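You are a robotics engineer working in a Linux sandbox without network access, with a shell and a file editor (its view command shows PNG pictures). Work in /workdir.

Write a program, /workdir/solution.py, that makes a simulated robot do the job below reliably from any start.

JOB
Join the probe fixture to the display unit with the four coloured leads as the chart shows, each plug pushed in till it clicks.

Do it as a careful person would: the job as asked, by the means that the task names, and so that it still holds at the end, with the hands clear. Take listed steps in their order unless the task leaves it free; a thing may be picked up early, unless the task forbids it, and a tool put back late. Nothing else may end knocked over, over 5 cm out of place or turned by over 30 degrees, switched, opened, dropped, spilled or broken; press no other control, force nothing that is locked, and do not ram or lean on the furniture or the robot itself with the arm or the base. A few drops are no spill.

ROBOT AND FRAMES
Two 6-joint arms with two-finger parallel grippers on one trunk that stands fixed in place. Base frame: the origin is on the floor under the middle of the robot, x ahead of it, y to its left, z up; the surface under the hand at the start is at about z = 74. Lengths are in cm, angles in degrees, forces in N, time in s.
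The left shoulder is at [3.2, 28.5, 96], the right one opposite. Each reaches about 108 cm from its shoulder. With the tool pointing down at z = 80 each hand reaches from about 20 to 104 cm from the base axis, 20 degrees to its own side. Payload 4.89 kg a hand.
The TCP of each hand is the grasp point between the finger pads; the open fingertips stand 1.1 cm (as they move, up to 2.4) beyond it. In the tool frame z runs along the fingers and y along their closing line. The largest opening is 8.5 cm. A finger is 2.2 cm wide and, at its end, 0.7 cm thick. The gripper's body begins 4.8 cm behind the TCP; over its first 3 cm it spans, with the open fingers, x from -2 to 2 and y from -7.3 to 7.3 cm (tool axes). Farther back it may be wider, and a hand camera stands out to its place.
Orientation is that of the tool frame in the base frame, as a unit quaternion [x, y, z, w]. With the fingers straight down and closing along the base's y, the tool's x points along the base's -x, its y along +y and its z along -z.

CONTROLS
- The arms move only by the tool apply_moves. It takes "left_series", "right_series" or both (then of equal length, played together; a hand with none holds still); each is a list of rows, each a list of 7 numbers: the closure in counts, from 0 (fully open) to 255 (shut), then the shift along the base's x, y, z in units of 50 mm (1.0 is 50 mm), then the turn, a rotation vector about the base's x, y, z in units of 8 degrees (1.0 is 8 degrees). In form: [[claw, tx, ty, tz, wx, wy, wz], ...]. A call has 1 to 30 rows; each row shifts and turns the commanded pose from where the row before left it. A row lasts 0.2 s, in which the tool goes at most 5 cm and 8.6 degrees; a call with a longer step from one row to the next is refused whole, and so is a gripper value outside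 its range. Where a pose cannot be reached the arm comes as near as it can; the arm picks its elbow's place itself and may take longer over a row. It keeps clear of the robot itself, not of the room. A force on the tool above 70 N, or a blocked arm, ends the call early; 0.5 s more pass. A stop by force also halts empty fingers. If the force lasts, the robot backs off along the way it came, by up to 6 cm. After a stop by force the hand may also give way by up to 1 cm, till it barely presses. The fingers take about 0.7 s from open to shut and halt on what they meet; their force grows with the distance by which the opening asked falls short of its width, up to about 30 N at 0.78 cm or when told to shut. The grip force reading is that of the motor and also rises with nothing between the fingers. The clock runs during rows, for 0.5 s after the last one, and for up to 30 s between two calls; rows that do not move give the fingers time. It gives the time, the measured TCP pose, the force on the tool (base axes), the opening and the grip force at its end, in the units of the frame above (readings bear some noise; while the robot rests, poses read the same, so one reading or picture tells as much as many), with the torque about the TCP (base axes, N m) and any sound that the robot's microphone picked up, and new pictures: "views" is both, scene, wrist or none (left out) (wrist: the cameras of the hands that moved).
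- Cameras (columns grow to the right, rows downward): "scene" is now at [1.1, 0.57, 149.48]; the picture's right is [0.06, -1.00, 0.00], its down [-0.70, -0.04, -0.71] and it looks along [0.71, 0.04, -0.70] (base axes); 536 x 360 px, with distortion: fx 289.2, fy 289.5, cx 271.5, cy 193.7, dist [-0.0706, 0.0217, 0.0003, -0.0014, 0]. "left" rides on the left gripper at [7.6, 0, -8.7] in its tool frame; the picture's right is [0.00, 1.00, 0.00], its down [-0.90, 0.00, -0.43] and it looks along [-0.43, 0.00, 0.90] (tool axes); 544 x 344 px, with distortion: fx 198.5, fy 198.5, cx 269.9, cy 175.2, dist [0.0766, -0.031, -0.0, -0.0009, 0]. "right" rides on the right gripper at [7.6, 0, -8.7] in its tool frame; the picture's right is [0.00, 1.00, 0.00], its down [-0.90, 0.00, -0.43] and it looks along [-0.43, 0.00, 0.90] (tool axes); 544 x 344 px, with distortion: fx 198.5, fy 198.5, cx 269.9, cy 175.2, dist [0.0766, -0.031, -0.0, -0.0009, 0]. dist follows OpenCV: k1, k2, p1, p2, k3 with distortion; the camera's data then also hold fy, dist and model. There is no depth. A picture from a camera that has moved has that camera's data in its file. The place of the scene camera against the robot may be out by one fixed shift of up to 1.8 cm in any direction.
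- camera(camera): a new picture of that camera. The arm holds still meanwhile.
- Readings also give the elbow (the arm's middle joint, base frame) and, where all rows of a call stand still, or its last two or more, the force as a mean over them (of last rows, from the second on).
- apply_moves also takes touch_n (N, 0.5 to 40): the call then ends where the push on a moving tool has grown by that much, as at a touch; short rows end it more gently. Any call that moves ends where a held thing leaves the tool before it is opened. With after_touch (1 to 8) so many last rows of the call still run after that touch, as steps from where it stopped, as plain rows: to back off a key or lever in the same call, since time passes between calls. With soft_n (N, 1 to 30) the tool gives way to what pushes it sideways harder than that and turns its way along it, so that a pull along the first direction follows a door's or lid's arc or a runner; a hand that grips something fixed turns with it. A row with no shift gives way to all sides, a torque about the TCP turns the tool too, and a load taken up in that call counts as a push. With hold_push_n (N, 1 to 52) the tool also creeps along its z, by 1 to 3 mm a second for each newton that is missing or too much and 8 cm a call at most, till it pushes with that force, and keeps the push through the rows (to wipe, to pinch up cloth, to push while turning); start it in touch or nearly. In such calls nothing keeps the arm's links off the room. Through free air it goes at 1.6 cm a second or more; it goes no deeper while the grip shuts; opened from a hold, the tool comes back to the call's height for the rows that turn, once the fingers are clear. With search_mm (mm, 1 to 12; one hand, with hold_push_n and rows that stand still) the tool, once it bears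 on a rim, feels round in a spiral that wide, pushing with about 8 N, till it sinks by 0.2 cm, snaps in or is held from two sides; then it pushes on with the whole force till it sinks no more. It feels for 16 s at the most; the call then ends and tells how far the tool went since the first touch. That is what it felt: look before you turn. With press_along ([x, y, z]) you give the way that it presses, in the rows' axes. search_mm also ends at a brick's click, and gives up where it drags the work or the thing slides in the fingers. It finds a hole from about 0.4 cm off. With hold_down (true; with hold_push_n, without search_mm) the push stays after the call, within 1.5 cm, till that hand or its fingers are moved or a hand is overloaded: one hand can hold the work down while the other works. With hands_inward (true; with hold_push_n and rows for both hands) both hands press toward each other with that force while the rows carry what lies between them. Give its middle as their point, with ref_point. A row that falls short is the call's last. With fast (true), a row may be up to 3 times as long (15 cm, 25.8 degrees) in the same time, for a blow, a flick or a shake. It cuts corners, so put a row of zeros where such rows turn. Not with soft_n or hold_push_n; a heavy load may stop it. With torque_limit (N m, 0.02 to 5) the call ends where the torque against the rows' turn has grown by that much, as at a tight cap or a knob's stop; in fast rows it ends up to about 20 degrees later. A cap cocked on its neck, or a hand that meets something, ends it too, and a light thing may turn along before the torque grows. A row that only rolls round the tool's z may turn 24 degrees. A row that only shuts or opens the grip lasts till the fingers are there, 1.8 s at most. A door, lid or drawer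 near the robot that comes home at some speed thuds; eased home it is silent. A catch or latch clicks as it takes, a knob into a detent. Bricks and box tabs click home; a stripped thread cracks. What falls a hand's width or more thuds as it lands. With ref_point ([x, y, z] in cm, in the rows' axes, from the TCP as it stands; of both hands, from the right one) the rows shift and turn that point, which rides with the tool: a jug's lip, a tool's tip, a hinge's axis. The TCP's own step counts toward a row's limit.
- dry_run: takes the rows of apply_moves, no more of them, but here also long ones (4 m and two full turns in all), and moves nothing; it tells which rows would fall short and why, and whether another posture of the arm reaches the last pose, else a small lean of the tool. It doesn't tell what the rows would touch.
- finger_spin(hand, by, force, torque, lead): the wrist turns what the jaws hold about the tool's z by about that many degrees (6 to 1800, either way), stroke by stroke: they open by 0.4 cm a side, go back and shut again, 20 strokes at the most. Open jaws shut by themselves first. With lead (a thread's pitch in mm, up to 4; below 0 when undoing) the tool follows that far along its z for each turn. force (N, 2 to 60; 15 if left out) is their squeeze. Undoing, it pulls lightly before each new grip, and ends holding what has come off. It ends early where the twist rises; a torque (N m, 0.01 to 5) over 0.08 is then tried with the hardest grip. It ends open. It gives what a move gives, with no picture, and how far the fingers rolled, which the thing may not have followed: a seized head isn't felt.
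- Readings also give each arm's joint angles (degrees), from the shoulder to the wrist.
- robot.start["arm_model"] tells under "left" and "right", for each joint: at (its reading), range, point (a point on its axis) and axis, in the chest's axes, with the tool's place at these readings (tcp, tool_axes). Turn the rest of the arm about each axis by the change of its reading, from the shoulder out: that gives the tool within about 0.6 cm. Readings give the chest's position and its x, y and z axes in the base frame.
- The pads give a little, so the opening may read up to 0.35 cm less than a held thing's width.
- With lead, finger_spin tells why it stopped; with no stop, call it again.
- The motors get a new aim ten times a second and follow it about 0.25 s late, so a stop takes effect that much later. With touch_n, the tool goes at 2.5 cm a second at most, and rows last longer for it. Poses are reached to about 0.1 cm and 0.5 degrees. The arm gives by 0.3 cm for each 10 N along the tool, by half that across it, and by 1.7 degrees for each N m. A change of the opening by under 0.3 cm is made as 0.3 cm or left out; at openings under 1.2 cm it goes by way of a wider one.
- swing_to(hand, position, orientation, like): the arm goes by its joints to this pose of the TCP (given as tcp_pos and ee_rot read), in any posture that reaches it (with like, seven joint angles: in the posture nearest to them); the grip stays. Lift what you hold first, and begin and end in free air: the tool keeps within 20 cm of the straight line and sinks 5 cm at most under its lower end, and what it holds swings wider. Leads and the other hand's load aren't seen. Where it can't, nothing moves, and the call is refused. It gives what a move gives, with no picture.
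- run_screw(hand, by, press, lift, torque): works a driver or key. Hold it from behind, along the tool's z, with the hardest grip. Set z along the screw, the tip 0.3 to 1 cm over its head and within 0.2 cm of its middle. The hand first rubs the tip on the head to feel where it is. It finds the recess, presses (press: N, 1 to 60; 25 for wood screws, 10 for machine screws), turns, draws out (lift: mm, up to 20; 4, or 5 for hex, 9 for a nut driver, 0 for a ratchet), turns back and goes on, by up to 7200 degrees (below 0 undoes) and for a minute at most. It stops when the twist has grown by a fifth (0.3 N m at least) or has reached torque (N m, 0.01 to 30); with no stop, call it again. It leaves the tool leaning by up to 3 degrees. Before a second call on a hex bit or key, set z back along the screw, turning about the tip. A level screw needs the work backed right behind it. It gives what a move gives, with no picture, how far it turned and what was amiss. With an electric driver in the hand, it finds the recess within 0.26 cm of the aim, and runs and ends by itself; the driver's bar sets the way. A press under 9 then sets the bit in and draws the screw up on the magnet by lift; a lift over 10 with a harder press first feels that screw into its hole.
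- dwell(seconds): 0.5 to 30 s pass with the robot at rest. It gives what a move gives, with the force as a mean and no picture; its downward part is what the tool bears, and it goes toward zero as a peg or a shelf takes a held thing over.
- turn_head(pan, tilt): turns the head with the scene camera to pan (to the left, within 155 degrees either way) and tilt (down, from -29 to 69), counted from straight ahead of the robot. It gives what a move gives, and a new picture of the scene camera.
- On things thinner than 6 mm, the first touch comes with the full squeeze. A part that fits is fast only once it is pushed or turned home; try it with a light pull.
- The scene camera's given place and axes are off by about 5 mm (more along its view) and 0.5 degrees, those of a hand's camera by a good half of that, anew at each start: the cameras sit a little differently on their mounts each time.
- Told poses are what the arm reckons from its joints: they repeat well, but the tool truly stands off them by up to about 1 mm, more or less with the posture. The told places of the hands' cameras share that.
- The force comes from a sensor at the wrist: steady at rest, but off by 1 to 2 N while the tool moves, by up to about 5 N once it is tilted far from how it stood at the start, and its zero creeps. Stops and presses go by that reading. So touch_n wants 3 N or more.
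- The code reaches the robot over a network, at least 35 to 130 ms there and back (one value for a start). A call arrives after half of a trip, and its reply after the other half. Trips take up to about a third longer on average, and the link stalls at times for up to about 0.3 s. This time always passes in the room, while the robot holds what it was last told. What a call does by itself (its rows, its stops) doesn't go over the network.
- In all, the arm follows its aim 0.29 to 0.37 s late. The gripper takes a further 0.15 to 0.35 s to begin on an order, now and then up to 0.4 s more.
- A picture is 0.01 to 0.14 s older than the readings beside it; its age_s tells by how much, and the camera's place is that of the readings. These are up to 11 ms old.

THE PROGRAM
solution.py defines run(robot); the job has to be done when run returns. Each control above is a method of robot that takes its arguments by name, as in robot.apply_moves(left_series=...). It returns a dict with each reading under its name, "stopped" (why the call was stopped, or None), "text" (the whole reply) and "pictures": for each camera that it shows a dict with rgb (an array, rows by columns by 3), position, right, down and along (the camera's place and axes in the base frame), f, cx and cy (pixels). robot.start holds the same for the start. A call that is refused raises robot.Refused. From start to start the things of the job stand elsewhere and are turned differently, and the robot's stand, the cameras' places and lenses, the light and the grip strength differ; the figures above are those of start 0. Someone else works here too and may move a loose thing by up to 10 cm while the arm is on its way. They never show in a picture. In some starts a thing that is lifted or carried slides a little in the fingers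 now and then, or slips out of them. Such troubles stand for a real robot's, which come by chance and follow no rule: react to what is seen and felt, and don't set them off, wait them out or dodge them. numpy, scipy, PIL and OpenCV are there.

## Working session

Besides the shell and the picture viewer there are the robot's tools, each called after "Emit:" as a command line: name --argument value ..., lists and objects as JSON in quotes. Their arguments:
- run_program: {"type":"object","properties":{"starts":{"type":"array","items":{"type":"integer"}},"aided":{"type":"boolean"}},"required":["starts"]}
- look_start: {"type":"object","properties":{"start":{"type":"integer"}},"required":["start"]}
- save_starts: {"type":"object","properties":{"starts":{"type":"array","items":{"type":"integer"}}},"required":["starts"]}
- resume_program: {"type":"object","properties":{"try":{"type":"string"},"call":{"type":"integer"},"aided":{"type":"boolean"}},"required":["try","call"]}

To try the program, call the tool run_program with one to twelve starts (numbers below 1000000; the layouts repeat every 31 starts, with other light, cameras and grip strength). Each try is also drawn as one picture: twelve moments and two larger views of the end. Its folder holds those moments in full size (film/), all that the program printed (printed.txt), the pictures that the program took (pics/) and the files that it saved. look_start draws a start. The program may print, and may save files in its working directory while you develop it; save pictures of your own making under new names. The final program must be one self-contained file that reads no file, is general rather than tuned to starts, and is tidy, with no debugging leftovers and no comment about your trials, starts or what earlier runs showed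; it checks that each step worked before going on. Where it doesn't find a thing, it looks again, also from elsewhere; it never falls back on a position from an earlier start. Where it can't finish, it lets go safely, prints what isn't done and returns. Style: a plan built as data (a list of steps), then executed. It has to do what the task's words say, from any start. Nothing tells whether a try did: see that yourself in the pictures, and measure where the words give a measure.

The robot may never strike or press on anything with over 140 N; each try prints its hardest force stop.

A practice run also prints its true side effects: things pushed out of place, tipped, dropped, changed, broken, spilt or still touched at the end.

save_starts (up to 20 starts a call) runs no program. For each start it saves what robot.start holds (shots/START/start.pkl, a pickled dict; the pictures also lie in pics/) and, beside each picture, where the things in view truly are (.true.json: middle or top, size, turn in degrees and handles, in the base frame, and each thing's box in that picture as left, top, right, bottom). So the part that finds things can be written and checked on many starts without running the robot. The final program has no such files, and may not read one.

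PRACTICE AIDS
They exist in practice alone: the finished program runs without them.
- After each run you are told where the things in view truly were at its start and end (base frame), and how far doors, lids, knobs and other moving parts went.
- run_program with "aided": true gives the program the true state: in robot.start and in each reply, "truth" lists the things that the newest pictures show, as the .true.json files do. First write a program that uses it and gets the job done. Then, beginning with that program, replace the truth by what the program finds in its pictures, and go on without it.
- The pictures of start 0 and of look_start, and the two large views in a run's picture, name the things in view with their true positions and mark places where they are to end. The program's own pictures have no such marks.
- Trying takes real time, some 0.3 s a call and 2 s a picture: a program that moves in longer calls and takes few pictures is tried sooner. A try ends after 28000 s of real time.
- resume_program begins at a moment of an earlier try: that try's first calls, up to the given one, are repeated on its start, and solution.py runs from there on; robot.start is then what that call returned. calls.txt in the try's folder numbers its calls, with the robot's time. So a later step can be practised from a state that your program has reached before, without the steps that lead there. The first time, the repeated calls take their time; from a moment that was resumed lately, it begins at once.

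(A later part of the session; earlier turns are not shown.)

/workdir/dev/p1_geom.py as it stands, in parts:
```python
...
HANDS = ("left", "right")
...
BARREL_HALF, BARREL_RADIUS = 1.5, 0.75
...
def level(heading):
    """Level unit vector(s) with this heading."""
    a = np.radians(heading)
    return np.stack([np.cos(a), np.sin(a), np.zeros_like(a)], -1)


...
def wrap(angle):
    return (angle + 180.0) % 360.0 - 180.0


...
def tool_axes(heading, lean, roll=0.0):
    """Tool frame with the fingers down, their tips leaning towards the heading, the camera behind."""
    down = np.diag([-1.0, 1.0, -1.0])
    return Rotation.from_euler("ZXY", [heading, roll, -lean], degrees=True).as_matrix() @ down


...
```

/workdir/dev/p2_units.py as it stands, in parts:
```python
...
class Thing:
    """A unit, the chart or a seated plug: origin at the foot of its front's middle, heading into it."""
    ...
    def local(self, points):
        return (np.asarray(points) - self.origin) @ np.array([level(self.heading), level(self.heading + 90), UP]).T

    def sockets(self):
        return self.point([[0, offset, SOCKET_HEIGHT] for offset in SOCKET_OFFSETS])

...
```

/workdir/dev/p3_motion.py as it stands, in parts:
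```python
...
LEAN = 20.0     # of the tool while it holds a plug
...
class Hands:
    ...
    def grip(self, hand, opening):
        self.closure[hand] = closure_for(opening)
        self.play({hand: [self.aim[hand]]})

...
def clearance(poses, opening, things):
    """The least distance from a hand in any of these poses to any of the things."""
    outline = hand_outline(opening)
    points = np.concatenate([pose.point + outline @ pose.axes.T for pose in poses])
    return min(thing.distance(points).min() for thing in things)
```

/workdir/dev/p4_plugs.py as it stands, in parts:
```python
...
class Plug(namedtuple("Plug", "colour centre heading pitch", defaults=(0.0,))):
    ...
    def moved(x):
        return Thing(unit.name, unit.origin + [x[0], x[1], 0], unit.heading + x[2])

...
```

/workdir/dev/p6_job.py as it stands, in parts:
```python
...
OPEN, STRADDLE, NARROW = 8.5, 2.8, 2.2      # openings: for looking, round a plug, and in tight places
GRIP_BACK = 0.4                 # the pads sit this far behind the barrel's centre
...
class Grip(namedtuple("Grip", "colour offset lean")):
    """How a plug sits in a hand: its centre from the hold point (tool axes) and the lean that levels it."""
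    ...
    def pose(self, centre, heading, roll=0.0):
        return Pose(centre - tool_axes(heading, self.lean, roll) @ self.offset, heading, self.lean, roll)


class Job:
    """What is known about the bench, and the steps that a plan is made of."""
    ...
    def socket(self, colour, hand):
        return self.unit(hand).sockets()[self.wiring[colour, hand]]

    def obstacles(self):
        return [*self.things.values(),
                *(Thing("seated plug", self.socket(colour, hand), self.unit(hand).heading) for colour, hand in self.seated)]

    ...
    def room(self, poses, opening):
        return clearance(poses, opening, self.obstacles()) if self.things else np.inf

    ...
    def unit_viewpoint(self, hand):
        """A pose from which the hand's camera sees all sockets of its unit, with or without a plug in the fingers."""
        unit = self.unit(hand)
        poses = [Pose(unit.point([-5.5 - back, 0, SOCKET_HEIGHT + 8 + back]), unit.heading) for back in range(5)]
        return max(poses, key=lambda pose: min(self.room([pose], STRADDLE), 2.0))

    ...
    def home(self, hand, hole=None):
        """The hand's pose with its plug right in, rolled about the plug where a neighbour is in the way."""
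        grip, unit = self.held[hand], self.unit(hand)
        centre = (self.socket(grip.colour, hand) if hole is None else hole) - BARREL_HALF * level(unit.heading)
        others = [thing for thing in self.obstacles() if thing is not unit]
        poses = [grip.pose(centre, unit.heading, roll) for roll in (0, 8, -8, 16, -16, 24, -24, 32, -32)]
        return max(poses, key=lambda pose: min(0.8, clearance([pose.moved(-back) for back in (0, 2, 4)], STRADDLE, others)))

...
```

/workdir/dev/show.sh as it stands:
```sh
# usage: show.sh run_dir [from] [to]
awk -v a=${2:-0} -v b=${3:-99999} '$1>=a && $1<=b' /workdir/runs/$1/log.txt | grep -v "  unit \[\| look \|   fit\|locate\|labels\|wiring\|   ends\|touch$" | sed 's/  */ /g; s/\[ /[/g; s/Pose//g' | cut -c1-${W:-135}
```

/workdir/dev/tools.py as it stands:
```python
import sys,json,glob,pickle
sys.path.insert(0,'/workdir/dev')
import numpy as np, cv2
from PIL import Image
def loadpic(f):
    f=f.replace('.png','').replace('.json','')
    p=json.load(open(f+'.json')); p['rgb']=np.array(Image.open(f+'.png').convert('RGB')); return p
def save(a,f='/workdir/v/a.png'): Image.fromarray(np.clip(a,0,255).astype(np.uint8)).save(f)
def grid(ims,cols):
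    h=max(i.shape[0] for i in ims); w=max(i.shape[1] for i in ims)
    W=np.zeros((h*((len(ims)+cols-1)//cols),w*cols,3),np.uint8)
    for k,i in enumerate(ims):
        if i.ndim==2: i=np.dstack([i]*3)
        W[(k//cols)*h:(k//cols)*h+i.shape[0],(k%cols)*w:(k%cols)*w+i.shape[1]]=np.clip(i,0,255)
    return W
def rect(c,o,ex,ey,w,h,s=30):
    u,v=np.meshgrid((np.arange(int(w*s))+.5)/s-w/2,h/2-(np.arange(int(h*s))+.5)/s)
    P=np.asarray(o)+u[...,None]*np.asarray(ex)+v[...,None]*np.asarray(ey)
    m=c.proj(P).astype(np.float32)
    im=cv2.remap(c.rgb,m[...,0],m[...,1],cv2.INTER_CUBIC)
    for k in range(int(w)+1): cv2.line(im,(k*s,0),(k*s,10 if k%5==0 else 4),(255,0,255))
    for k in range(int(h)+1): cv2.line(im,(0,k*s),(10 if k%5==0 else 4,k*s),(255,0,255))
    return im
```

Emit:
run_program --starts '[0,1]' --aided true

```text
start 0: the program ran to its end; ended at 459 s after 275 calls; force stops 0; side effects: none; picture: runs/012_start0/film.png
truly, at the start (base frame, cm): red lead middle [72.3, -10.7, 74.4]; red plug middle [78.6, 18.1, 74.7], turned -15.0 degrees; red plug middle [66.0, -39.6, 74.7], turned 168.0 degrees; yellow lead middle [64.3, 12.4, 74.5]; yellow plug middle [64.5, 41.6, 74.7], turned 176.0 degrees; yellow plug middle [65.6, -17.0, 74.7], turned -2.0 degrees; blue lead middle [75.7, 0.2, 74.3]; blue plug middle [80.5, 29.2, 74.7], turned 168.0 degrees; blue plug middle [71.4, -29.0, 74.7], turned -9.0 degrees; green lead middle [65.1, 5.2, 74.3]; green plug middle [70.6, 33.9, 74.7], turned 170.0 degrees; green plug middle [59.2, -23.5, 74.7], turned 171.0 degrees
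truly, at the end (base frame, cm): red lead middle [64.9, 0.8, 75.7]; red plug middle [80.5, 17.6, 78.0], turned -83.0 degrees; red plug middle [75.6, -10.3, 78.0], turned 96.0 degrees; yellow lead middle [64.4, -0.4, 75.9]; yellow plug middle [81.2, 13.0, 78.0], turned 97.0 degrees; yellow plug middle [75.6, -5.7, 78.0], turned 92.0 degrees; blue lead middle [65.1, -3.9, 75.5]; blue plug middle [81.8, 8.5, 78.0], turned 97.0 degrees; blue plug middle [75.7, -19.5, 78.0], turned 92.0 degrees; green lead middle [64.1, -4.4, 75.9]; green plug middle [82.5, 3.9, 78.0], turned -75.0 degrees; green plug middle [75.6, -14.9, 78.0], turned 92.0 degrees; display unit middle [83.6, -12.5, 83.2], turned -90.0 degrees
All four leads are plugged in as the chart shows.

start 1: the program ran to its end; ended at 904 s after 507 calls; force stops 0; side effects: gs green lead b is still touched; picture: runs/012_start1/film.png
truly, at the start (base frame, cm): red lead middle [77.6, 7.0, 74.3]; red plug middle [80.8, 36.3, 74.7], turned -6.0 degrees; red plug middle [74.5, -22.4, 74.7], turned -6.0 degrees; yellow lead middle [65.1, 17.7, 74.6]; yellow plug middle [71.6, 46.3, 74.7], turned 164.0 degrees; yellow plug middle [59.9, -11.4, 74.7], turned -15.0 degrees; blue lead middle [81.2, 20.9, 74.3]; blue plug middle [83.8, 50.3, 74.7], turned 175.0 degrees; blue plug middle [79.2, -8.6, 74.7], turned -4.0 degrees; green lead middle [67.3, 8.1, 74.3]; green plug middle [67.4, 37.3, 74.7], turned -2.0 degrees; green plug middle [65.5, -21.2, 74.7], turned 179.0 degrees
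truly, at the end (base frame, cm): red lead middle [73.3, 12.6, 75.6]; red plug middle [88.7, 28.1, 78.0], turned -37.0 degrees; red plug middle [85.6, 4.8, 78.0], turned -131.0 degrees; yellow lead middle [73.5, 14.7, 75.7]; yellow plug middle [90.7, 24.0, 78.0], turned -63.0 degrees; yellow plug middle [85.6, 9.4, 78.0], turned -91.0 degrees; blue lead middle [75.0, 8.0, 75.6]; blue plug middle [92.8, 19.9, 78.0], turned 113.0 degrees; blue plug middle [85.7, -4.4, 78.0], turned 92.0 degrees; green lead middle [63.8, -4.5, 74.5]; green plug middle [78.2, 11.5, 74.7], turned 108.0 degrees; green plug middle [77.5, -18.1, 74.8], turned -92.0 degrees; display unit middle [93.6, 2.5, 83.2], turned -90.0 degrees; wiring chart middle [95.8, -31.5, 87.3], turned -100.0 degrees; probe fixture middle [102.0, 27.0, 81.3], turned -63.0 degrees
join green: the green plug was not caught
join green: a cord snagged
join green: a cord snagged
join green: a cord snagged
join green: a cord snagged
join green: a cord snagged
join green: a cord snagged
join green: a cord snagged
join green: a cord snagged
TIME
```

```bash
cd /workdir && W=150 sh dev/show.sh 012_start1 0 720 | grep -v "hole\|probe\|push \|steady\|grip " | head -150
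```

```text
 2.7 #2 PLACED fixture [93.38 22.78 74. ] 25.60
 2.7 #2 PLACED display [86.7 2.38 74. ] -2.20
 2.7 #2 PLACED chart [85.98 -29.37 74. ] -10.60
 33.4 #34 dry right hand would fall short: row 1 (row 1: joint 3 at its end (1 is at the shoulder); short by 0.4 cm and 2.0 degrees; no clear posture 
 41.6 #44 TRUE fixture [93.09 22.46 74. ] 27.00 err [-0.08 0.02 0. ] -0.57
 41.6 #44 TRUE display [87. 2.5 74. ] 0.00 err [-0.02 -0.08 0.02] 0.07
 41.6 #44 TRUE chart [86.3 -29.82 74. ] -10.00 err [0.73 -0.25 0. ] -0.60
 43.9 #47 plugs red 1.46 [80.72 36.2 ] 83.00 1.45 [74.4 -22.48] -97.00
 43.9 #47 plugs yellow 1.46 [59.92 -11.28] -107.00 1.44 [71.6 46.17] 73.00 0.85 [67.55 34.05] -93.00 0.84 [66.63 31.15] 87.00
 43.9 #47 plugs blue 1.44 [79. -8.8] -96.00 1.42 [83.88 50.12] 83.00
 43.9 #47 plugs green 1.47 [65.57 -21.37] -87.00 1.38 [67.32 37.28] 87.00
 45.9 #50 plugs blue 1.44 [79.17 -8.8 ] -93.00 1.42 [83.88 50.12] 83.00
 49.7 #55 hover left 1.49 [83.72 50.2 74.75] 87.00 fit [83.85 50.11 74.74] 85.72 0.00 true ([83.8, 50.3, 74.7], 85, 90)
 55.5 #59 pinch left False ([83.82 49.71 74.75] h85.7 l20.0 r0.0) [0.07 0.02 0.07] 1.40 [0.2 -0.5 0.9]
 59.1 #62 hover right 1.49 [79.2 -8.97 74.75] -96.00 fit [79.24 -8.6 74.74] -94.50 0.01 true ([79.2, -8.6, 74.7], 86, 90)
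 64.7 #66 pinch right False ([79.27 -8.21 74.75] h-94.5 l20.0 r0.0) [0.01 0.07 0.01] 1.40 [0.3 0.6 0.7]
 94.8 #75 | heard: snap
131.2 #90 | heard: snap
142.8 #98 plugs red 1.44 [80.2 33.97] 67.00 1.44 [74.48 -22.77] -80.00
146.3 #103 hover left 1.49 [80.03 34.08 74.75] 70.00 fit [80.2 33.94 74.75] 68.68 0.00 true ([80.2, 34.0, 74.7], 68, 90)
152.1 #107 pinch left False ([80.05 33.56 74.75] h68.7 l20.0 r0.0) [0.03 -0.09 -0. ] 1.48 [0.5 -0.9 1.4]
155.3 #110 hover right 1.50 [74.43 -22.72 74.75] -80.00 fit [74.53 -22.55 74.74] -78.41 0.00 true ([74.5, -22.6, 74.7], -79, 90)
161.2 #114 pinch right False ([74.45 -22.16 74.75] h-78.4 l20.0 r0.0) [-0.07 -0.06 -0.01] 1.48 [0.3 0.3 0.5]
185.8 #123 | heard: snap
218.7 #138 | heard: snap
230.5 #146 plugs green 1.46 [65.48 -21.6 ] -90.00 1.40 [67.32 37.28] 87.00
234.5 #151 hover left 1.46 [67.4 37.93 74.75] 87.00 fit [67.31 37.31 74.74] 88.51 0.00 true ([67.3, 37.5, 74.7], 88, 90)
240.6 #155 pinch left False ([67.3 36.91 74.75] h88.5 l20.0 r0.0) [0.05 -0.02 0.04] 0.28 [0. -0.9 0.9]
243.4 #157 TROUBLE join green the green plug was not caught
254.9 #162 check left ['yellow', 'green'] {'red': 0.04, 'blue': 0.07}
261.7 #165 check right ['yellow', 'green'] {'red': 0.02, 'blue': 0.03}
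265.1 #169 plugs yellow 1.47 [59.88 -11.4 ] -106.00 1.43 [71.68 45.92] 60.00 0.64 [65.87 19.72] 107.00
265.1 #169 plugs green 1.50 [59.32 38.37] 120.00 1.44 [65.88 -19.28] -87.00
266.7 #172 plugs yellow 1.47 [59.8 -11.4] -106.00 1.43 [71.52 45.92] 63.00 0.61 [66.03 18.97] 107.00
270.2 #177 hover left 1.49 [71.77 46. 74.75] 60.00 fit [71.5 45.82 74.74] 61.53 0.01 true ([71.6, 46.0, 74.7], 62, 90)
276.1 #181 pinch left False ([71.31 45.47 74.75] h61.5 l20.0 r0.0) [-0.04 0.07 -0.06] 1.36 [0.2 -0.8 1.2]
280.1 #184 hover right 1.49 [59.8 -11.77 74.75] -106.00 fit [59.89 -11.36 74.74] -102.78 0.01 true ([59.8, -11.4, 74.7], 77, 90)
286.0 #188 pinch right False ([59.98 -10.97 74.75] h-102.8 l20.0 r0.0) [-0. 0.06 0.12] 1.40 [0. 0.8 0.1]
315.2 #197 | heard: snap
349.9 #211 | heard: snap
362.8 #219 plugs green 1.50 [59.12 38.45] 110.00 1.44 [65.88 -19.28] -87.00
367.5 #224 hover left 1.49 [58.83 38.77 74.75] 110.00 fit [59.06 38.48 74.75] 108.38 0.00 true ([59.0, 38.6, 74.7], -72, 90)
373.1 #228 pinch left False ([59.18 38.1 74.75] h108.4 l20.0 r0.0) [0.11 -0.03 0.03] 1.40 [-0.3 -0.6 1.5]
376.5 #231 hover right 1.49 [65.72 -19.6 74.75] -90.00 fit [65.82 -19.23 74.74] -89.93 0.00 true ([65.8, -19.3, 74.7], -90, 90)
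382.2 #235 pinch right False ([65.82 -18.83 74.75] h-89.9 l20.0 r0.0) [0.07 -0.13 0.05] 1.40 [-0.4 1. 0.9]
404.3 #239 TROUBLE join green a cord snagged
404.3 #239 lay down left ([77.58 14.85 74.88] h26.6 l19.8 r0.0)
417.7 #243 lay down right ([77.24 -18.28 74.91] h0.1 l20.9 r0.0)
436.7 #252 check left ['green'] {'red': 0.01, 'yellow': -0.02, 'blue': 0.06}
443.9 #255 check right ['green'] {'yellow': 0.02, 'red': -0.01, 'blue': 0.03}
447.3 #259 plugs green 1.45 [78.37 14.68] 27.00 1.42 [77.72 -18.4 ] 0.00
448.7 #262 plugs green 1.46 [78.57 14.88] 30.00 1.43 [77.68 -18.4 ] 0.00
452.2 #267 hover left 1.49 [78.18 14.72 74.75] 30.00 fit [78.26 14.62 74.74] 25.95 0.00 true ([78.3, 14.7, 74.7], 26, 90)
457.8 #271 pinch left False ([77.9 14.44 74.75] h25.9 l20.0 r0.0) [0. 0.11 -0.03] 1.44 [0.1 -0.8 1. ]
460.0 #274 hover right 1.50 [77.72 -18.48 74.75] 0.00 fit [77.59 -18.38 74.74] -0.70 0.00 true ([77.6, -18.3, 74.7], -1, 90)
465.8 #278 pinch right False ([77.19 -18.37 74.75] h-0.7 l20.0 r0.0) [0.04 0.14 0.01] 1.48 [-0.2 0.3 1.1]
481.2 #282 TROUBLE join green a cord snagged
481.2 #282 lay down left ([77.72 14.35 74.83] h26.4 l20.1 r0.0)
494.3 #286 lay down right ([77.14 -18.03 74.87] h0.1 l19.9 r0.0)
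513.4 #295 check left ['green'] {'red': -0.0, 'yellow': 0.0, 'blue': 0.03}
520.2 #298 check right ['green'] {'yellow': 0.03, 'red': -0.02, 'blue': 0.04}
523.7 #302 plugs green 1.46 [78.4 15.08] 27.00 1.43 [77.77 -18.2 ] 0.00
525.1 #305 plugs green 1.45 [78.08 14.72] 23.00 1.43 [77.77 -18.2 ] 0.00
528.6 #310 hover left 1.50 [78.15 14.75 74.75] 23.00 fit [78.11 14.85 74.75] 23.18 0.00 true ([78.2, 14.9, 74.7], 23, 90)
534.2 #314 pinch left False ([77.75 14.69 74.75] h23.2 l20.0 r0.0) [0.09 0.08 -0.05] 1.48 [-0.1 -0.6 0.7]
536.4 #317 hover right 1.49 [77.55 -18.37 74.75] 0.00 fit [77.53 -18.23 74.74] -0.37 0.00 true ([77.5, -18.2, 74.7], -1, 90)
541.9 #321 pinch right False ([77.13 -18.23 74.75] h-0.4 l20.0 r0.0) [0.05 0.09 0.02] 1.44 [-0.3 0.3 1.3]
557.2 #325 TROUBLE join green a cord snagged
557.2 #325 lay down left ([77.95 11.34 74.8 ] h26.6 l20.1 r0.0)
570.5 #329 lay down right ([77.15 -18.11 74.87] h0.1 l19.9 r0.0)
589.5 #338 check left ['green'] {'red': 0.01, 'yellow': -0.01, 'blue': 0.04}
596.4 #341 check right ['green'] {'yellow': 0.03, 'red': -0.02, 'blue': 0.04}
599.8 #345 plugs green 1.46 [78.4 11.8] 20.00 1.43 [77.8 -18.2] 3.00 0.76 [67.65 9.55] 50.00
601.2 #348 plugs green 1.46 [78.4 11.8] 20.00 1.44 [77.88 -18.2 ] 3.00 0.66 [66.82 9.3 ] 33.00
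606.0 #354 hover left 1.50 [78.35 11.8 74.75] 20.00 fit [78.38 11.72 74.74] 17.30 0.00 true ([78.4, 11.8, 74.7], 17, 90)
611.6 #358 pinch left False ([77.99 11.61 74.75] h17.3 l20.0 r0.0) [0.07 -0.01 0.06] 1.44 [0.1 -0.8 1.7]
627.3 #362 TROUBLE join green a cord snagged
627.3 #362 lay down left ([77.85 11.18 74.92] h26.5 l20.1 r0.0)
650.8 #371 check left ['green'] {'red': 0.0, 'yellow': -0.0, 'blue': 0.05}
657.6 #374 check right ['green'] {'yellow': 0.02, 'red': 0.0, 'blue': 0.03}
661.0 #378 plugs green 1.48 [78.32 11.4 ] 13.00 1.41 [77.72 -19. ] -23.00
662.4 #381 plugs green 1.49 [78.32 11.4 ] 13.00 1.41 [77.8 -19. ] -23.00
667.3 #387 hover left 1.49 [78.4 11.23 74.75] 10.00 fit [78.27 11.36 74.74] 10.70 0.00 true ([78.4, 11.5, 74.7], 10, 90)
673.1 #391 pinch left False ([77.87 11.28 74.75] h10.7 l20.0 r0.0) [0.02 0.05 -0.02] 1.48 [0.1 -0.5 1. ]
689.0 #395 TROUBLE join green a cord snagged
689.0 #395 lay down left ([77.73 11.24 74.84] h26.7 l20.0 r0.0)
713.4 #404 check left ['green'] {'red': -0.0, 'yellow': -0.0, 'blue': 0.05}
```

View /workdir/runs/012_start1/film.png

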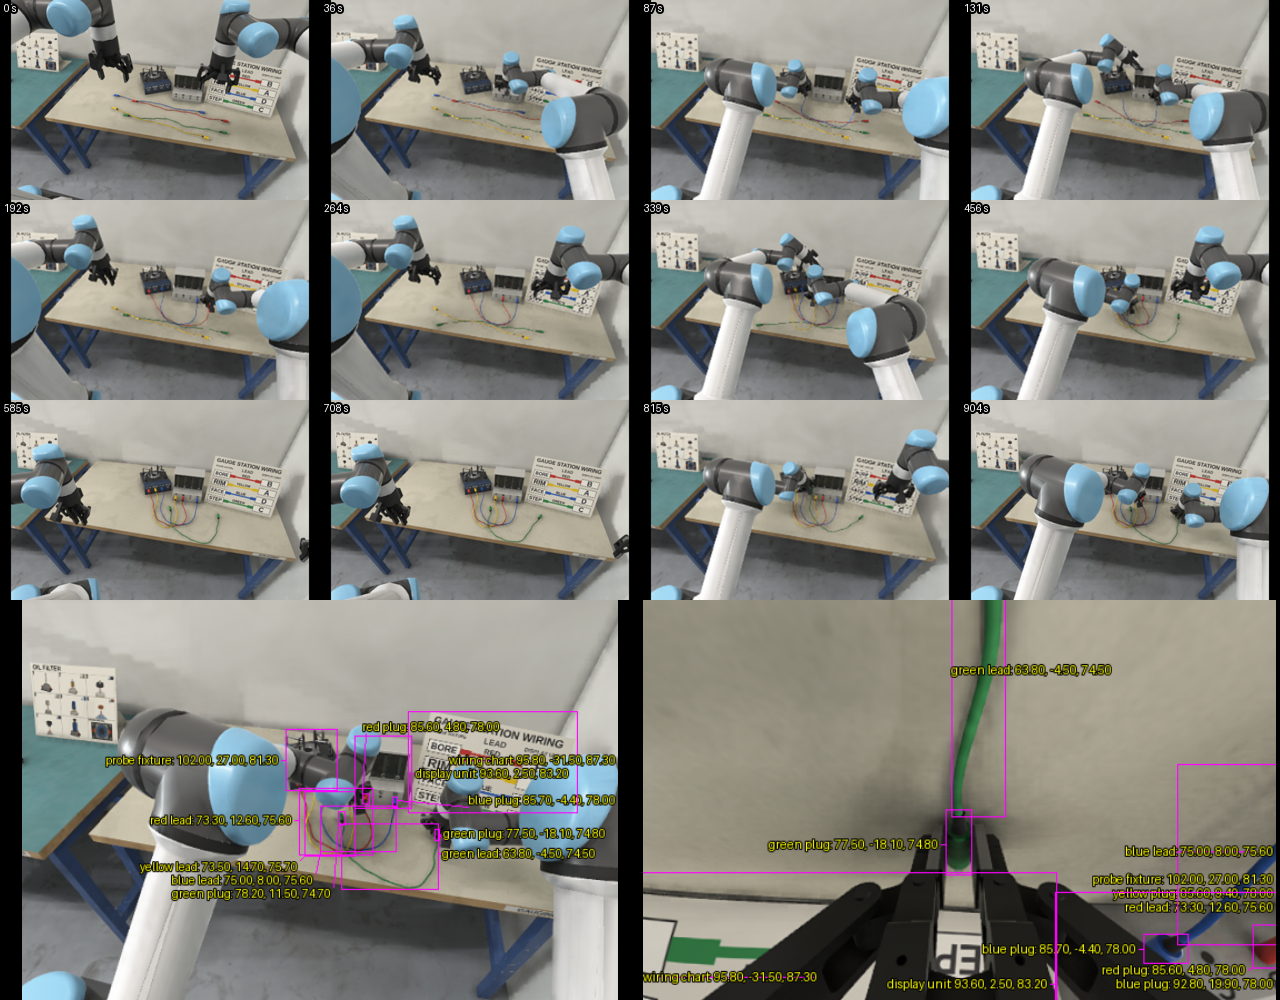

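```bash
cd /workdir && grep -n "#23[5-9] \|#28[0-2] " runs/012_start1/log.txt | cut -c1-250; sed -n 232,241p runs/012_start1/calls.txt | cut -c1-300; ls runs/012_start1; ls runs/012_start1/pics | sed -n 1,400p | tr '\n' ' ' | cut -c1-1500
```

```text
160:382.2 #235 pinch right False Pose([ 65.82 -18.83  74.75] h-89.9 l20.0 r0.0) [ 0.07 -0.13  0.05] 1.40 [-0.4  1.   0.9]
161:399.8 #238    ends red [-0.08 -0.09 -0.   -0.53] 0.04
162:399.8 #238    ends yellow [-0.06 -0.01 -0.   -1.01] 0.10
163:399.8 #238    ends blue [-0.06  0.1  -0.   -1.04] 0.15
164:399.8 #238 unit left holes [1.18  nan 1.13 0.01] plugs [-0.08 -0.06 -0.06   nan] side [-0.09 -0.01  0.1   0.01]
165:404.3 #239    | touch
166:404.3 #239 TROUBLE join green a cord snagged
167:404.3 #239 lay down left Pose([77.58 14.85 74.88] h26.6 l19.8 r0.0)
190:476.4 #281    ends red [-0.08 -0.11 -0.   -0.55] 0.05
191:476.4 #281    ends yellow [-0.06 -0.01 -0.   -1.  ] 0.10
192:476.4 #281    ends blue [-0.09  0.09 -0.   -1.55] 0.27
193:476.4 #281 unit left holes [1.17  nan 1.16 0.01] plugs [-0.08 -0.06 -0.09   nan] side [-0.11 -0.01  0.09  0.  ]
194:481.2 #282    | touch
195:481.2 #282 TROUBLE join green a cord snagged
196:481.2 #282 lay down left Pose([77.72 14.35 74.83] h26.4 l20.1 r0.0)
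232 377.0 s dry_run
233 378.3 s apply_moves
234 380.8 s apply_moves
235 382.2 s apply_moves
236 398.8 s apply_moves
237 399.8 s apply_moves
238 399.9 s camera
239 404.3 s apply_moves
240 410.4 s apply_moves
241 414.9 s apply_moves
calls.txt
film
film.png
log.txt
pics
printed.txt
solution.py
state.pkl
000_left.json 000_left.png 000_right.json 000_right.png 000_scene.json 000_scene.png 002_scene.json 002_scene.png 006_left.json 006_left.png 009_left.json 009_left.png 012_left.json 012_left.png 016_left.json 016_left.png 019_left.json 019_left.png 022_left.json 022_left.png 027_right.json 027_right.png 031_right.json 031_right.png 034_right.json 034_right.png 037_right.json 037_right.png 042_right.json 042_right.png 045_right.json 045_right.png 050_right.json 050_right.png 052_left.json 052_left.png 053_right.json 053_right.png 055_left.json 055_left.png 056_right.json 056_right.png 062_left.json 062_left.png 070_right.json 070_right.png 079_left.json 079_left.png 083_left.json 083_left.png 095_right.json 095_right.png 103_right.json 103_right.png 115_left.json 115_left.png 116_right.json 116_right.png 122_left.json 122_left.png 130_right.json 130_right.png 138_left.json 138_left.png 141_left.json 141_left.png 151_right.json 151_right.png 159_right.json 159_right.png 171_left.json 171_left.png 172_right.json 172_right.png 177_left.json 177_left.png 187_scene.json 187_scene.png 189_left.json 189_left.png 192_right.json 192_right.png 196_left.json 196_left.png 197_right.json 197_right.png 199_left.json 199_left.png 200_right.json 200_right.png 205_left.json 205_left.png 213_right.json 213_right.png 221_left.json 221_left.png 224_left.json 224_left.png 233_right.json 233_right.png 240_right.json 240_right.png 251_left.json 251_left.png 252_right.json 252_right.png 257_left.json
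```

```bash
cd /workdir && W=150 sh dev/show.sh 012_start0 | grep -v "hole\|probe\|steady\|plugs " | cut -c1-130 | head -90; cat dev/p2_units.py | sed -n 1,75p
```

```text
 2.3 #2 PLACED fixture [83.3 11.25 74. ] 6.80
 2.3 #2 PLACED display [77.3 -13.05 74. ] 0.00
 2.3 #2 PLACED chart [82. -44.97 74. ] -6.80
 36.1 #43 TRUE fixture [82.9 11.01 74. ] 8.00 err [-0.03 -0.12 -0.02] -0.15
 36.1 #43 TRUE display [77. -12.5 74. ] 0.00 err [0.06 -0.02 0.06] -0.12
 36.1 #43 TRUE chart [82.02 -45.42 74. ] -7.00 err [0.91 -0.17 0. ] 1.80
 44.1 #54 hover left 1.49 [64.43 41.55 74.75] 86.00 fit [64.5 41.47 74.74] 85.61 0.00 true ([64.5, 41.6, 74.7], 86, 90)
 49.8 #58 pinch left False ([64.47 41.07 74.75] h85.6 l20.0 r0.0) [-0.03 -0.07 0.02] 1.39 [-0.1 0.9 1. ]
 53.4 #61 hover right 1.49 [65.6 -17.37 74.75] -96.00 fit [65.7 -16.97 74.74] -91.85 0.01 true ([65.6, -17.0, 74.7], 88, 90)
 59.1 #65 pinch right False ([65.71 -16.57 74.75] h-91.9 l20.0 r0.0) [0.01 0.01 -0.06] 1.39 [0.5 0. 0.2]
 81.8 #71 grip left [0.39 0.06 -0.06] -1.22 true ([0.62, 0.04, -0.14], 90)
 85.9 #73 push left 13 -0.69 [-8.6 3.3 1.2] 1.39
 88.8 #74 | heard: snap
 88.8 #74 push left 23 -0.09 [-5.2 0.6 2.2] 1.39
113.2 #85 grip right [0.38 0.08 0.03] -0.89 true ([0.44, -0.04, -0.04], 90)
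117.5 #87 push right 13 -0.65 [-8.6 -0.1 1.8] 1.39
120.2 #88 | heard: snap
120.2 #88 push right 23 -0.08 [-2.4 -1.4 0.2] 1.39
137.6 #101 hover left 1.49 [78.35 18.12 74.75] 76.00 fit [78.51 18.02 74.75] 77.15 0.00 true ([78.6, 18.1, 74.7], 75, 90)
143.3 #105 pinch left False ([78.48 18.02 74.83] h77.2 l0.0 r-22.0) [0.02 0.04 0.17] 1.33 [0.4 1.1 3.8]
143.3 #105 lay down left ([72.56 20.05 75.09] h77.2 l-0.3 r0.0)
160.3 #117 hover left 1.49 [72.52 20.2 74.75] 77.00 fit [72.59 20.05 74.74] 78.47 0.01 true ([72.6, 20.2, 74.7], 78, 90)
165.8 #121 pinch left False ([72.51 19.66 74.75] h78.5 l20.0 r0.0) [-0.02 0.09 0.01] 1.50 [0.2 0.5 0.2]
169.6 #124 hover right 1.49 [66.6 -38.45 74.75] -103.00 fit [66.66 -38.02 74.74] -103.18 0.00 true ([66.5, -38.0, 74.7], 77, 90)
175.1 #128 pinch right False ([66.75 -37.63 74.75] h-103.2 l20.0 r0.0) [0.09 -0.03 -0.04] 1.50 [0.3 -0.2 0.6]
192.3 #134 grip left [0.32 0.06 -0.01] 1.04 true ([0.5, 0.1, 0.02], 92)
196.4 #136 push left 13 -0.67 [-7.2 -1.3 1.5] 1.43
199.2 #137 | heard: snap
199.2 #137 push left 23 -0.06 [-1.8 0.2 -0.4] 1.43
223.9 #149 grip right [0.47 0.08 0.06] -0.56 true ([0.38, 0.03, 0.05], 90)
228.0 #151 push right 13 -0.59 [-5.8 -0.1 2.1] 1.50
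230.9 #152 | heard: snap
230.9 #152 push right 23 0.06 [-1.7 -1.3 0.3] 1.50
247.2 #165 hover left 1.50 [70.6 33.8 74.75] 83.00 fit [70.64 33.8 74.74] 80.43 0.00 true ([70.7, 33.9, 74.7], 80, 90)
252.7 #169 pinch left False ([70.57 33.4 74.75] h80.4 l20.0 r0.0) [0.02 -0.02 -0.02] 1.50 [0.4 0.7 0.5]
256.3 #172 hover right 1.49 [59.03 -23.52 74.75] -90.00 fit [59.21 -23.36 74.74] -90.17 0.01 true ([59.1, -23.3, 74.7], 89, 90)
261.9 #176 pinch right False ([59.21 -22.96 74.75] h-90.2 l20.0 r0.0) [0.12 -0.14 0.1 ] 1.50 [0.6 0.3 -0.2]
282.2 #182 grip left [0.38 0.08 0. ] -0.89 true ([0.51, 0.06, 0.0], 90)
286.3 #184 push left 13 -0.61 [-7.1 1.9 1.1] 1.50
289.6 #185 | heard: snap
289.6 #185 push left 23 0.14 [-3.5 1.4 0.1] 1.50
315.7 #196 grip right [0.24 0.03 -0.12] 1.84 true ([0.16, -0.03, -0.13], 92)
319.8 #198 push right 13 -0.53 [-6.1 2.7 0.4] 1.39
322.5 #199 | heard: snap
322.5 #199 push right 23 0.09 [-2.1 2.3 -0.7] 1.39
340.3 #213 hover left 1.49 [80.6 29.03 74.75] 80.00 fit [80.51 29.02 74.75] 79.33 0.03 true ([80.5, 29.2, 74.7], 80, 90)
346.0 #217 pinch left False ([80.5 29. 74.6] h-100.7 l10.0 r0.0) [0.05 0.06 -0.03] 1.39 [0.4 -0.1 0.9]
346.0 #217 lay down left ([79.55 30.03 74.67] h-100.7 l9.7 r0.0)
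362.2 #229 hover left 1.49 [79.52 30.28 74.75] 80.00 fit [79.61 30.12 74.74] 78.74 0.00 true ([79.7, 30.3, 74.7], 78, 90)
367.7 #233 pinch left False ([79.53 29.73 74.75] h78.7 l20.0 r0.0) [0.04 0.04 -0.01] 1.39 [0.7 0.8 0.3]
372.4 #236 hover right 1.49 [71.63 -28.28 74.75] -103.00 fit [71.82 -28.02 74.74] -102.07 0.01 true ([71.7, -28.0, 74.7], 78, 90)
377.9 #240 pinch right False ([71.91 -27.62 74.75] h-102.1 l20.0 r0.0) [-0.07 0.01 0.08] 1.39 [0.5 -0.2 -0.2]
396.8 #246 grip left [0.37 0.06 0.01] -0.55 true ([0.53, 0.03, -0.02], 90)
400.9 #248 push left 13 -0.66 [-7.9 1. 1.2] 1.39
403.8 #249 | heard: snap
403.8 #249 push left 23 -0.05 [-3.9 0.6 0.8] 1.39
430.1 #260 grip right [0.4 0.07 -0.08] -0.36 true ([0.32, 0.01, -0.09], 90)
434.2 #262 push right 13 -0.60 [-5.8 -0.8 0.5] 1.39
437.0 #263 | heard: snap
437.0 #263 push right 23 0.17 [0.6 -1.3 -2.1] 1.39
449.3 #270 check left [] {'red': 0.0, 'yellow': 0.0, 'blue': -0.0, 'green': -0.0}
455.1 #273 check right [] {'yellow': -0.01, 'red': 0.02, 'green': -0.02, 'blue': 0.0}


# ---------------------------------------------------------------- colours

# Each lead's colour against the bench top, as logarithms of red/green and of blue/green.
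CHROMA = {"red": (0.87, 0.0), "yellow": (0.14, -1.0), "blue": (-0.4, 0.63), "green": (-0.62, -0.35)}


def bench_colour(view):
    """The bench top's colour in this picture: the commonest of the light, slightly warm colours."""
    spots = lattice(np.arange(45, 100, 0.7), np.arange(-55, 65, 0.7), [BENCH_Z])
    seen = view.sample(smooth(view.rgb, 1.0), spots, -1e3)
    seen = seen[seen.min(1) > 0]
    if len(seen) < 100:
        seen = view.rgb.reshape(-1, 3)
    seen = seen[seen.sum(1) >= 0.65 * np.percentile(seen.sum(1), 85)]
    warmth = (seen[:, 1] + 8) / (seen[:, 2] + 8)
    return np.median(seen[warmth >= np.percentile(warmth, 40)], 0)


def tones(view, blur=0.0):
    """Logarithm of each pixel's colour against the bench top's."""
    rgb = smooth(view.rgb, blur) if blur else view.rgb
    return np.log((rgb + 6) / (bench_colour(view) + 6)).astype(np.float32)


def colour_share(tone, colour):
    """How much of this lead colour each pixel shows, about 1 on a plug."""
    a, b = CHROMA[colour]
    red, blue = tone[..., 0] - tone[..., 1], tone[..., 2] - tone[..., 1]
    along, across = (a * red + b * blue) / (a * a + b * b), np.abs(a * blue - b * red) / (a * a + b * b)
    return np.maximum(along, 0) * ramp(across - 0.3 * along, 0.25, 0.05) * ramp(tone.max(-1), -1.7, -1.3)


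def bare_bench(tone):
    """How much each pixel looks like the bare bench top, lit or in shadow."""
    tone = smooth(tone, 1.0)
    tint = np.hypot(tone[..., 0] - tone[..., 1], tone[..., 2] - tone[..., 1])
    return ramp(tint, 0.12, 0.07) * ramp(tone[..., 1], -1.0, -0.7)


# ---------------------------------------------------------------- the units and the chart

CHART_TILT = 27.0
CHART_ROWS = 3.6 + 5.35 * np.arange(4)
# Outlines as boxes: (ahead from, to), half width, (up from, to).
OUTLINES = {
    "fixture": [((0, 20), 9.5, (-9, PANEL_HEIGHT)), ((2, 19), 8.5, (-9, 14.7))],
    "display": [((0, 13), 9.5, (-9, PANEL_HEIGHT)), ((3.8, 13), 9.5, (-9, 18.5))],
    "chart": [((0.51 * up - 0.5, 19.3), 21.0, (-9, up + 4.5)) for up in np.arange(0, 23, 4.5)],
    "seated plug": [((-4.5, 0), BARREL_RADIUS, (-BARREL_RADIUS, BARREL_RADIUS))],
}


class Thing:
    """A unit, the chart or a seated plug: origin at the foot of its front's middle, heading into it."""

    def __init__(self, name, origin, heading):
        self.name, self.origin, self.heading = name, np.array(origin, float), float(heading)

    def point(self, local):
        return place(local, self.origin, self.heading)

    def local(self, points):
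        return (np.asarray(points) - self.origin) @ np.array([level(self.heading), level(self.heading + 90), UP]).T

    def sockets(self):
        return self.point([[0, offset, SOCKET_HEIGHT] for offset in SOCKET_OFFSETS])

    def distance(self, points):
        """From the points to the thing's outline; below 0 inside it."""
        local = self.local(points)
        nearest = np.full(local.shape[:-1], np.inf)
        for ahead, half_width, up in OUTLINES[self.name]:
            outside = np.maximum([ahead[0], -half_width, up[0]] - local, local - [ahead[1], half_width, up[1]])
```

```bash
cd /workdir/dev && cat lib.py | head -40; cat > t9.py <<'EOF'
from lib import *
import pickle
st=pickle.load(open('../runs/012_start1/state.pkl','rb'))
job=Job.__new__(Job)
job.things={n:Thing(n,*v) for n,v in st['things'].items()}
job.wiring={('red','left'):0,('yellow','left'):1,('blue','left'):2,('green','left'):3,('red','right'):1,('yellow','right'):0,('blue','right'):3,('green','right'):2}
job.seated={(c,h) for c in ('red','yellow','blue') for h in HANDS}
job.held={'left':Grip('green',np.array([GRIP_BACK,0,0])@tool_axes(0,LEAN),LEAN)}
h=job.home('left'); print(h)
unit=job.unit('left'); grip=job.held['left']
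centre=job.socket('green','left')-BARREL_HALF*level(unit.heading)
for roll in (0,8,16,24,32,40,-8,-16,-24,-32,-40):
    p=grip.pose(centre,unit.heading,roll)
    print(roll,[round(clearance([p.moved(-b)],STRADDLE,[job.things['display']]),2) for b in (0,2,3.7,5.2)],round(clearance([p.moved(-5.2,0,4)],STRADDLE,[job.things['display']]),2),
      [round(clearance([p.moved(-b)],STRADDLE,job.obstacles()[3:]),2) for b in (0,2,3.7,5.2)])
vp=job.unit_viewpoint('left'); print(vp, job.room([vp],STRADDLE))
print(st['truth']['display unit'],st['truth']['probe fixture'])
EOF
python t9.py; ls ../runs/012_start1/film; grep -c . ../runs/012_start1/calls.txt; ls ../runs/012_start1/pics/*.png | wc -l;  grep -c "camera" ../runs/012_start1/calls.txt; sed -n 1,12p ../runs/012_start1/calls.txt
```

```text
import sys; sys.path.insert(0,'/workdir/dev')
from tools import *
for _f in sorted(glob.glob('/workdir/dev/p[0-9]_*.py'))+['/workdir/dev/dbg.py']: exec(compile(open(_f).read(),_f,'exec'))
np.set_printoptions(precision=2,suppress=True,linewidth=200)
def V(f): return View(loadpic(f))
Pose(point=array([94.38, 15.42, 78.  ]), heading=26.430543842499535, lean=20.0, roll=-32)
0 [np.float64(-3.79), np.float64(-3.69), np.float64(-2.3), np.float64(-1.83)] -0.96 [np.float64(1.1), np.float64(1.1), np.float64(1.14), np.float64(2.08)]
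8 [np.float64(-4.32), np.float64(-4.23), np.float64(-2.71), np.float64(-2.05)] -1.36 [np.float64(1.15), np.float64(1.21), np.float64(1.38), np.float64(2.22)]
16 [np.float64(-4.46), np.float64(-4.55), np.float64(-3.19), np.float64(-2.65)] -1.84 [np.float64(1.25), np.float64(1.4), np.float64(1.71), np.float64(2.15)]
24 [np.float64(-4.47), np.float64(-4.45), np.float64(-3.67), np.float64(-3.31)] -2.25 [np.float64(1.48), np.float64(1.61), np.float64(2.01), np.float64(2.09)]
32 [np.float64(-4.41), np.float64(-4.53), np.float64(-4.25), np.float64(-3.91)] -2.69 [np.float64(1.75), np.float64(1.79), np.float64(2.23), np.float64(2.07)]
40 [np.float64(-4.5), np.float64(-4.5), np.float64(-4.49), np.float64(-4.45)] -3.2 [np.float64(1.89), np.float64(1.92), np.float64(2.42), np.float64(2.04)]
-8 [np.float64(-2.85), np.float64(-2.82), np.float64(-1.86), np.float64(-1.79)] -0.78 [np.float64(0.95), np.float64(0.95), np.float64(1.03), np.float64(2.02)]
-16 [np.float64(-1.61), np.float64(-1.5), np.float64(-1.42), np.float64(-1.7)] -0.6 [np.float64(0.74), np.float64(0.74), np.float64(0.91), np.float64(2.0)]
-24 [np.float64(-0.97), np.float64(-0.73), np.float64(-0.9), np.float64(-1.47)] -0.37 [np.float64(0.43), np.float64(0.66), np.float64(0.84), np.float64(2.01)]
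-32 [np.float64(0.06), np.float64(-0.17), np.float64(-0.72), np.float64(-1.14)] -0.11 [np.float64(0.08), np.float64(0.36), np.float64(0.83), np.float64(2.04)]
-40 [np.float64(1.06), np.float64(0.25), np.float64(-0.51), np.float64(-1.03)] 0.18 [np.float64(-0.2), np.float64(-0.2), np.float64(0.86), np.float64(2.13)]
Pose(point=array([88.09, 19.99, 86.  ]), heading=26.430543842499535, lean=20.0, roll=0.0) 2.6923743062104313
{'name': 'display unit', 'centre': [93.5, 2.5, 83.2], 'size': [19.0, 13.0, 18.5], 'yaw': -90.0, 'tilt': 0, 'foot_top_z': [74.0, 92.5]} {'name': 'probe fixture', 'centre': [102.0, 27.0, 81.3], 'size': [19.0, 20.0, 14.7], 'yaw': -63.0, 'tilt': 0, 'foot_top_z': [74.0, 88.7]}
00_0s.png
01_36s.png
02_87s.png
03_131s.png
04_192s.png
05_264s.png
06_339s.png
07_456s.png
08_585s.png
09_708s.png
10_815s.png
11_904s.png
507
122
119
1 2.7 s apply_moves
2 2.8 s camera
3 3.8 s dry_run
4 8.0 s apply_moves
5 8.1 s camera
6 8.2 s dry_run
7 10.4 s apply_moves
8 10.5 s camera
9 10.7 s dry_run
10 12.7 s apply_moves
11 12.8 s camera
12 13.0 s dry_run
```

```bash
cd /workdir/dev && ls ../shots ../shots/1 ../shots/1/pics; cat > t10.py <<'EOF'
from lib import *
import json
def layout(s):
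    T={}
    for f in glob.glob(f'../shots/{s}/pics/*.true.json'):
        d=json.load(open(f))
        d=d if isinstance(d,list) else d.get('things',d)
        for t in d:
            if 'plug' in t['name']: T.setdefault(t['name'],{})[tuple(t['centre'])]=t
            else: T[t['name']]=t
    th={}
    for n,key,d in (('fixture','probe fixture',10),('display','display unit',6.5),('chart','wiring chart',9.65)):
        t=T.get(key)
        if t:
            hd=wrap(2*(t['yaw']+90))/2; th[n]=Thing(n,np.array([*t['centre'][:2],74])-d*level(hd),hd)
    return th,T
if __name__=='__main__':
  for s in range(16):
    th,T=layout(s)
    if len(th)<2 or 'display' not in th or 'fixture' not in th: print(s,list(th)); continue
    f,d=th['fixture'],th['display']
    print(s,'fix',f.origin[:2],f.heading,'disp',d.origin[:2],d.heading,'chart',*( (th['chart'].origin[:2],th['chart'].heading) if 'chart' in th else ()),'STEP in disp frame',d.local(f.sockets()[3])[:2]-[0,9.5], 'A in fix', f.local(d.sockets()[0])[:2]+[0,9.5])
EOF
python t10.py
```

```text
../shots:
0
1
10
11
12
13
14
15
2
3
4
5
6
7
8
9

../shots/1:
pics
start.pkl

../shots/1/pics:
000_left.json
000_left.png
000_left.true.json
000_right.json
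000_right.png
000_right.true.json
000_scene.json
000_scene.png
000_scene.true.json
0 []
1 []
2 []
3 []
4 []
5 []
6 []
7 []
8 []
9 []
10 []
11 []
12 []
13 []
14 []
15 []
```

```bash
cd /workdir/dev && head -c 900 ../shots/1/pics/000_scene.true.json; echo; cat tools.py | head -50
```

```text
{"time_s": 0.0, "things": [{"name": "red lead", "centre": [77.6, 7.0, 74.3], "corners": [[80.5, 33.8, 74.7], [80.5, 33.8, 74.7], [74.7, -19.9, 74.7], [74.7, -19.9, 74.7]], "top_z": 74.7, "box": [228, 183, 378, 217]}, {"name": "red plug", "centre": [80.8, 36.3, 74.7], "size": [1.5, 1.5, 5.5], "yaw": -6.0, "tilt": 90, "foot_top_z": [74.0, 75.5], "box": [215, 179, 228, 185]}, {"name": "red plug", "centre": [74.5, -22.4, 74.7], "size": [1.5, 1.5, 5.5], "yaw": -6.0, "tilt": 90, "foot_top_z": [74.0, 75.5], "box": [378, 215, 395, 221]}, {"name": "yellow lead", "centre": [65.1, 17.7, 74.6], "corners": [[70.9, 43.8, 74.7], [70.9, 43.8, 74.7], [60.6, -8.9, 74.7], [60.6, -8.9, 74.7]], "top_z": 75.4, "box": [193, 196, 343, 245]}, {"name": "yellow plug", "centre": [71.6, 46.3, 74.7], "size": [1.5, 1.5, 5.5], "yaw": 164.0, "tilt": 90, "foot_top_z": [73.7, 75.7], "box": [180, 192, 193, 198]}, {"name": 
import sys,json,glob,pickle
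sys.path.insert(0,'/workdir/dev')
import numpy as np, cv2
from PIL import Image
def loadpic(f):
    f=f.replace('.png','').replace('.json','')
    p=json.load(open(f+'.json')); p['rgb']=np.array(Image.open(f+'.png').convert('RGB')); return p
def save(a,f='/workdir/v/a.png'): Image.fromarray(np.clip(a,0,255).astype(np.uint8)).save(f)
def grid(ims,cols):
    h=max(i.shape[0] for i in ims); w=max(i.shape[1] for i in ims)
    W=np.zeros((h*((len(ims)+cols-1)//cols),w*cols,3),np.uint8)
    for k,i in enumerate(ims):
        if i.ndim==2: i=np.dstack([i]*3)
        W[(k//cols)*h:(k//cols)*h+i.shape[0],(k%cols)*w:(k%cols)*w+i.shape[1]]=np.clip(i,0,255)
    return W
def rect(c,o,ex,ey,w,h,s=30):
    u,v=np.meshgrid((np.arange(int(w*s))+.5)/s-w/2,h/2-(np.arange(int(h*s))+.5)/s)
    P=np.asarray(o)+u[...,None]*np.asarray(ex)+v[...,None]*np.asarray(ey)
    m=c.proj(P).astype(np.float32)
    im=cv2.remap(c.rgb,m[...,0],m[...,1],cv2.INTER_CUBIC)
    for k in range(int(w)+1): cv2.line(im,(k*s,0),(k*s,10 if k%5==0 else 4),(255,0,255))
    for k in range(int(h)+1): cv2.line(im,(0,k*s),(10 if k%5==0 else 4,k*s),(255,0,255))
    return im
```

```bash
cd /workdir/dev && sed -i "s/d=d if isinstance(d,list) else d.get('things',d)/d=d['things']/" t10.py && python - <<'EOF'
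import json,glob
for s in (0,1):
    for f in glob.glob(f'/workdir/shots/{s}/pics/*.true.json'):
        print(s,f[-22:],sorted(set(t['name'] for t in json.load(open(f))['things'])))
EOF
ls ../shots/0/pics; ls ../start0 ../start0/pics; ls t*.py; grep -l "true.json\|truth" t*.py; head -30 t3.py
```

```text
0 cs/000_scene.true.json ['blue lead', 'blue plug', 'green lead', 'green plug', 'red lead', 'red plug', 'yellow lead', 'yellow plug']
0 cs/000_right.true.json ['blue lead', 'blue plug', 'green lead', 'green plug', 'red lead', 'red plug', 'yellow lead', 'yellow plug']
0 ics/000_left.true.json ['blue lead', 'blue plug', 'green lead', 'green plug', 'red lead', 'red plug', 'yellow lead', 'yellow plug']
1 cs/000_scene.true.json ['blue lead', 'blue plug', 'green lead', 'green plug', 'red lead', 'red plug', 'yellow lead', 'yellow plug']
1 cs/000_right.true.json ['blue lead', 'blue plug', 'green lead', 'green plug', 'red lead', 'red plug', 'yellow lead', 'yellow plug']
1 ics/000_left.true.json ['blue lead', 'blue plug', 'green lead', 'green plug', 'red lead', 'red plug', 'yellow lead', 'yellow plug']
000_left.json
000_left.png
000_left.true.json
000_right.json
000_right.png
000_right.true.json
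000_scene.json
000_scene.png
000_scene.true.json
../start0:
pics

../start0/pics:
000_left.json
000_left.png
000_right.json
000_right.png
000_scene.json
000_scene.png
t1.py
t10.py
t2.py
t3.py
t4.py
t5.py
t6.py
t7.py
t8.py
t9.py
tools.py
t10.py
t3.py
t4.py
t9.py
from lib import *
note=lambda *a:None
ims=[]
for s in range(16):
    d=pickle.load(open(f'/workdir/shots/{s}/start.pkl','rb'))
    sv=View(d['pictures']['scene']); things=[locate(sv,n) for n in ('fixture','display','chart')]; things=[t for t in things if t]
    T=[t for t in json.load(open(f'/workdir/shots/{s}/pics/000_scene.true.json'))['things'] if 'plug' in t['name']]
    o=[]
    for cam in ['left','right','scene']:
        v=View(d['pictures'][cam]); out=[];bad=[]
        if s<3: ims.append(bare_bench(tones(v))[::2,::2]*255)
        for c in COLOURS:
            for sc,p in spot_plugs(v,c,74,things):
                e=[(np.linalg.norm(p.centre-t['centre']),t) for t in T if t['name'].startswith(c)]; dd,t=min(e,key=lambda x:x[0])
                if dd<4: out.append(sc)
                else: bad.append((round(sc,2),c[0],p.centre[:2].round().tolist()))
        o.append((cam[0],len(out),round(min(out),2),sorted(bad)[::-1][:1]))
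    print(s,*o)
m=np.array([0,.36,-.23,-.21,-.03,-.05])
P='/workdir/runs/005_start0/pics/'
from base import Cam
for f in ['003','006','009','010','026']:
    v=V(P+f+'_left').shifted(m); raw=V(P+f+'_left')
    # tool pose from the told camera pose
    A=raw.axes@np.array([[0,1,0],[-.9022,0,-.4314],[-.4314,0,.9022]]); tcp=raw.position-A@np.array([7.65,0,-8.67])
    h=heading_of(A[:,1])-90; hold=tcp+HOLD*A[:,2]
    g=Plug('yellow',hold+0.2*level(h),h,0); t=time.time()
    p,e=fit_plug(v,g,[.5,.2,.5,3,8]); print(f,hold,g.axes.T@(p.centre-g.centre),round(p.heading-h,1),round(p.pitch,1),round(e,3),round(time.time()-t,2))
    c=v.project(p.centre).astype(int); im=cv2.resize(v.rgb[c[1]-30:c[1]+30,c[0]-30:c[0]+30],(268,268),interpolation=cv2.INTER_CUBIC)
    px=(lattice(np.arange(268),np.arange(268))+.5)*60/268-.5+c-30
```

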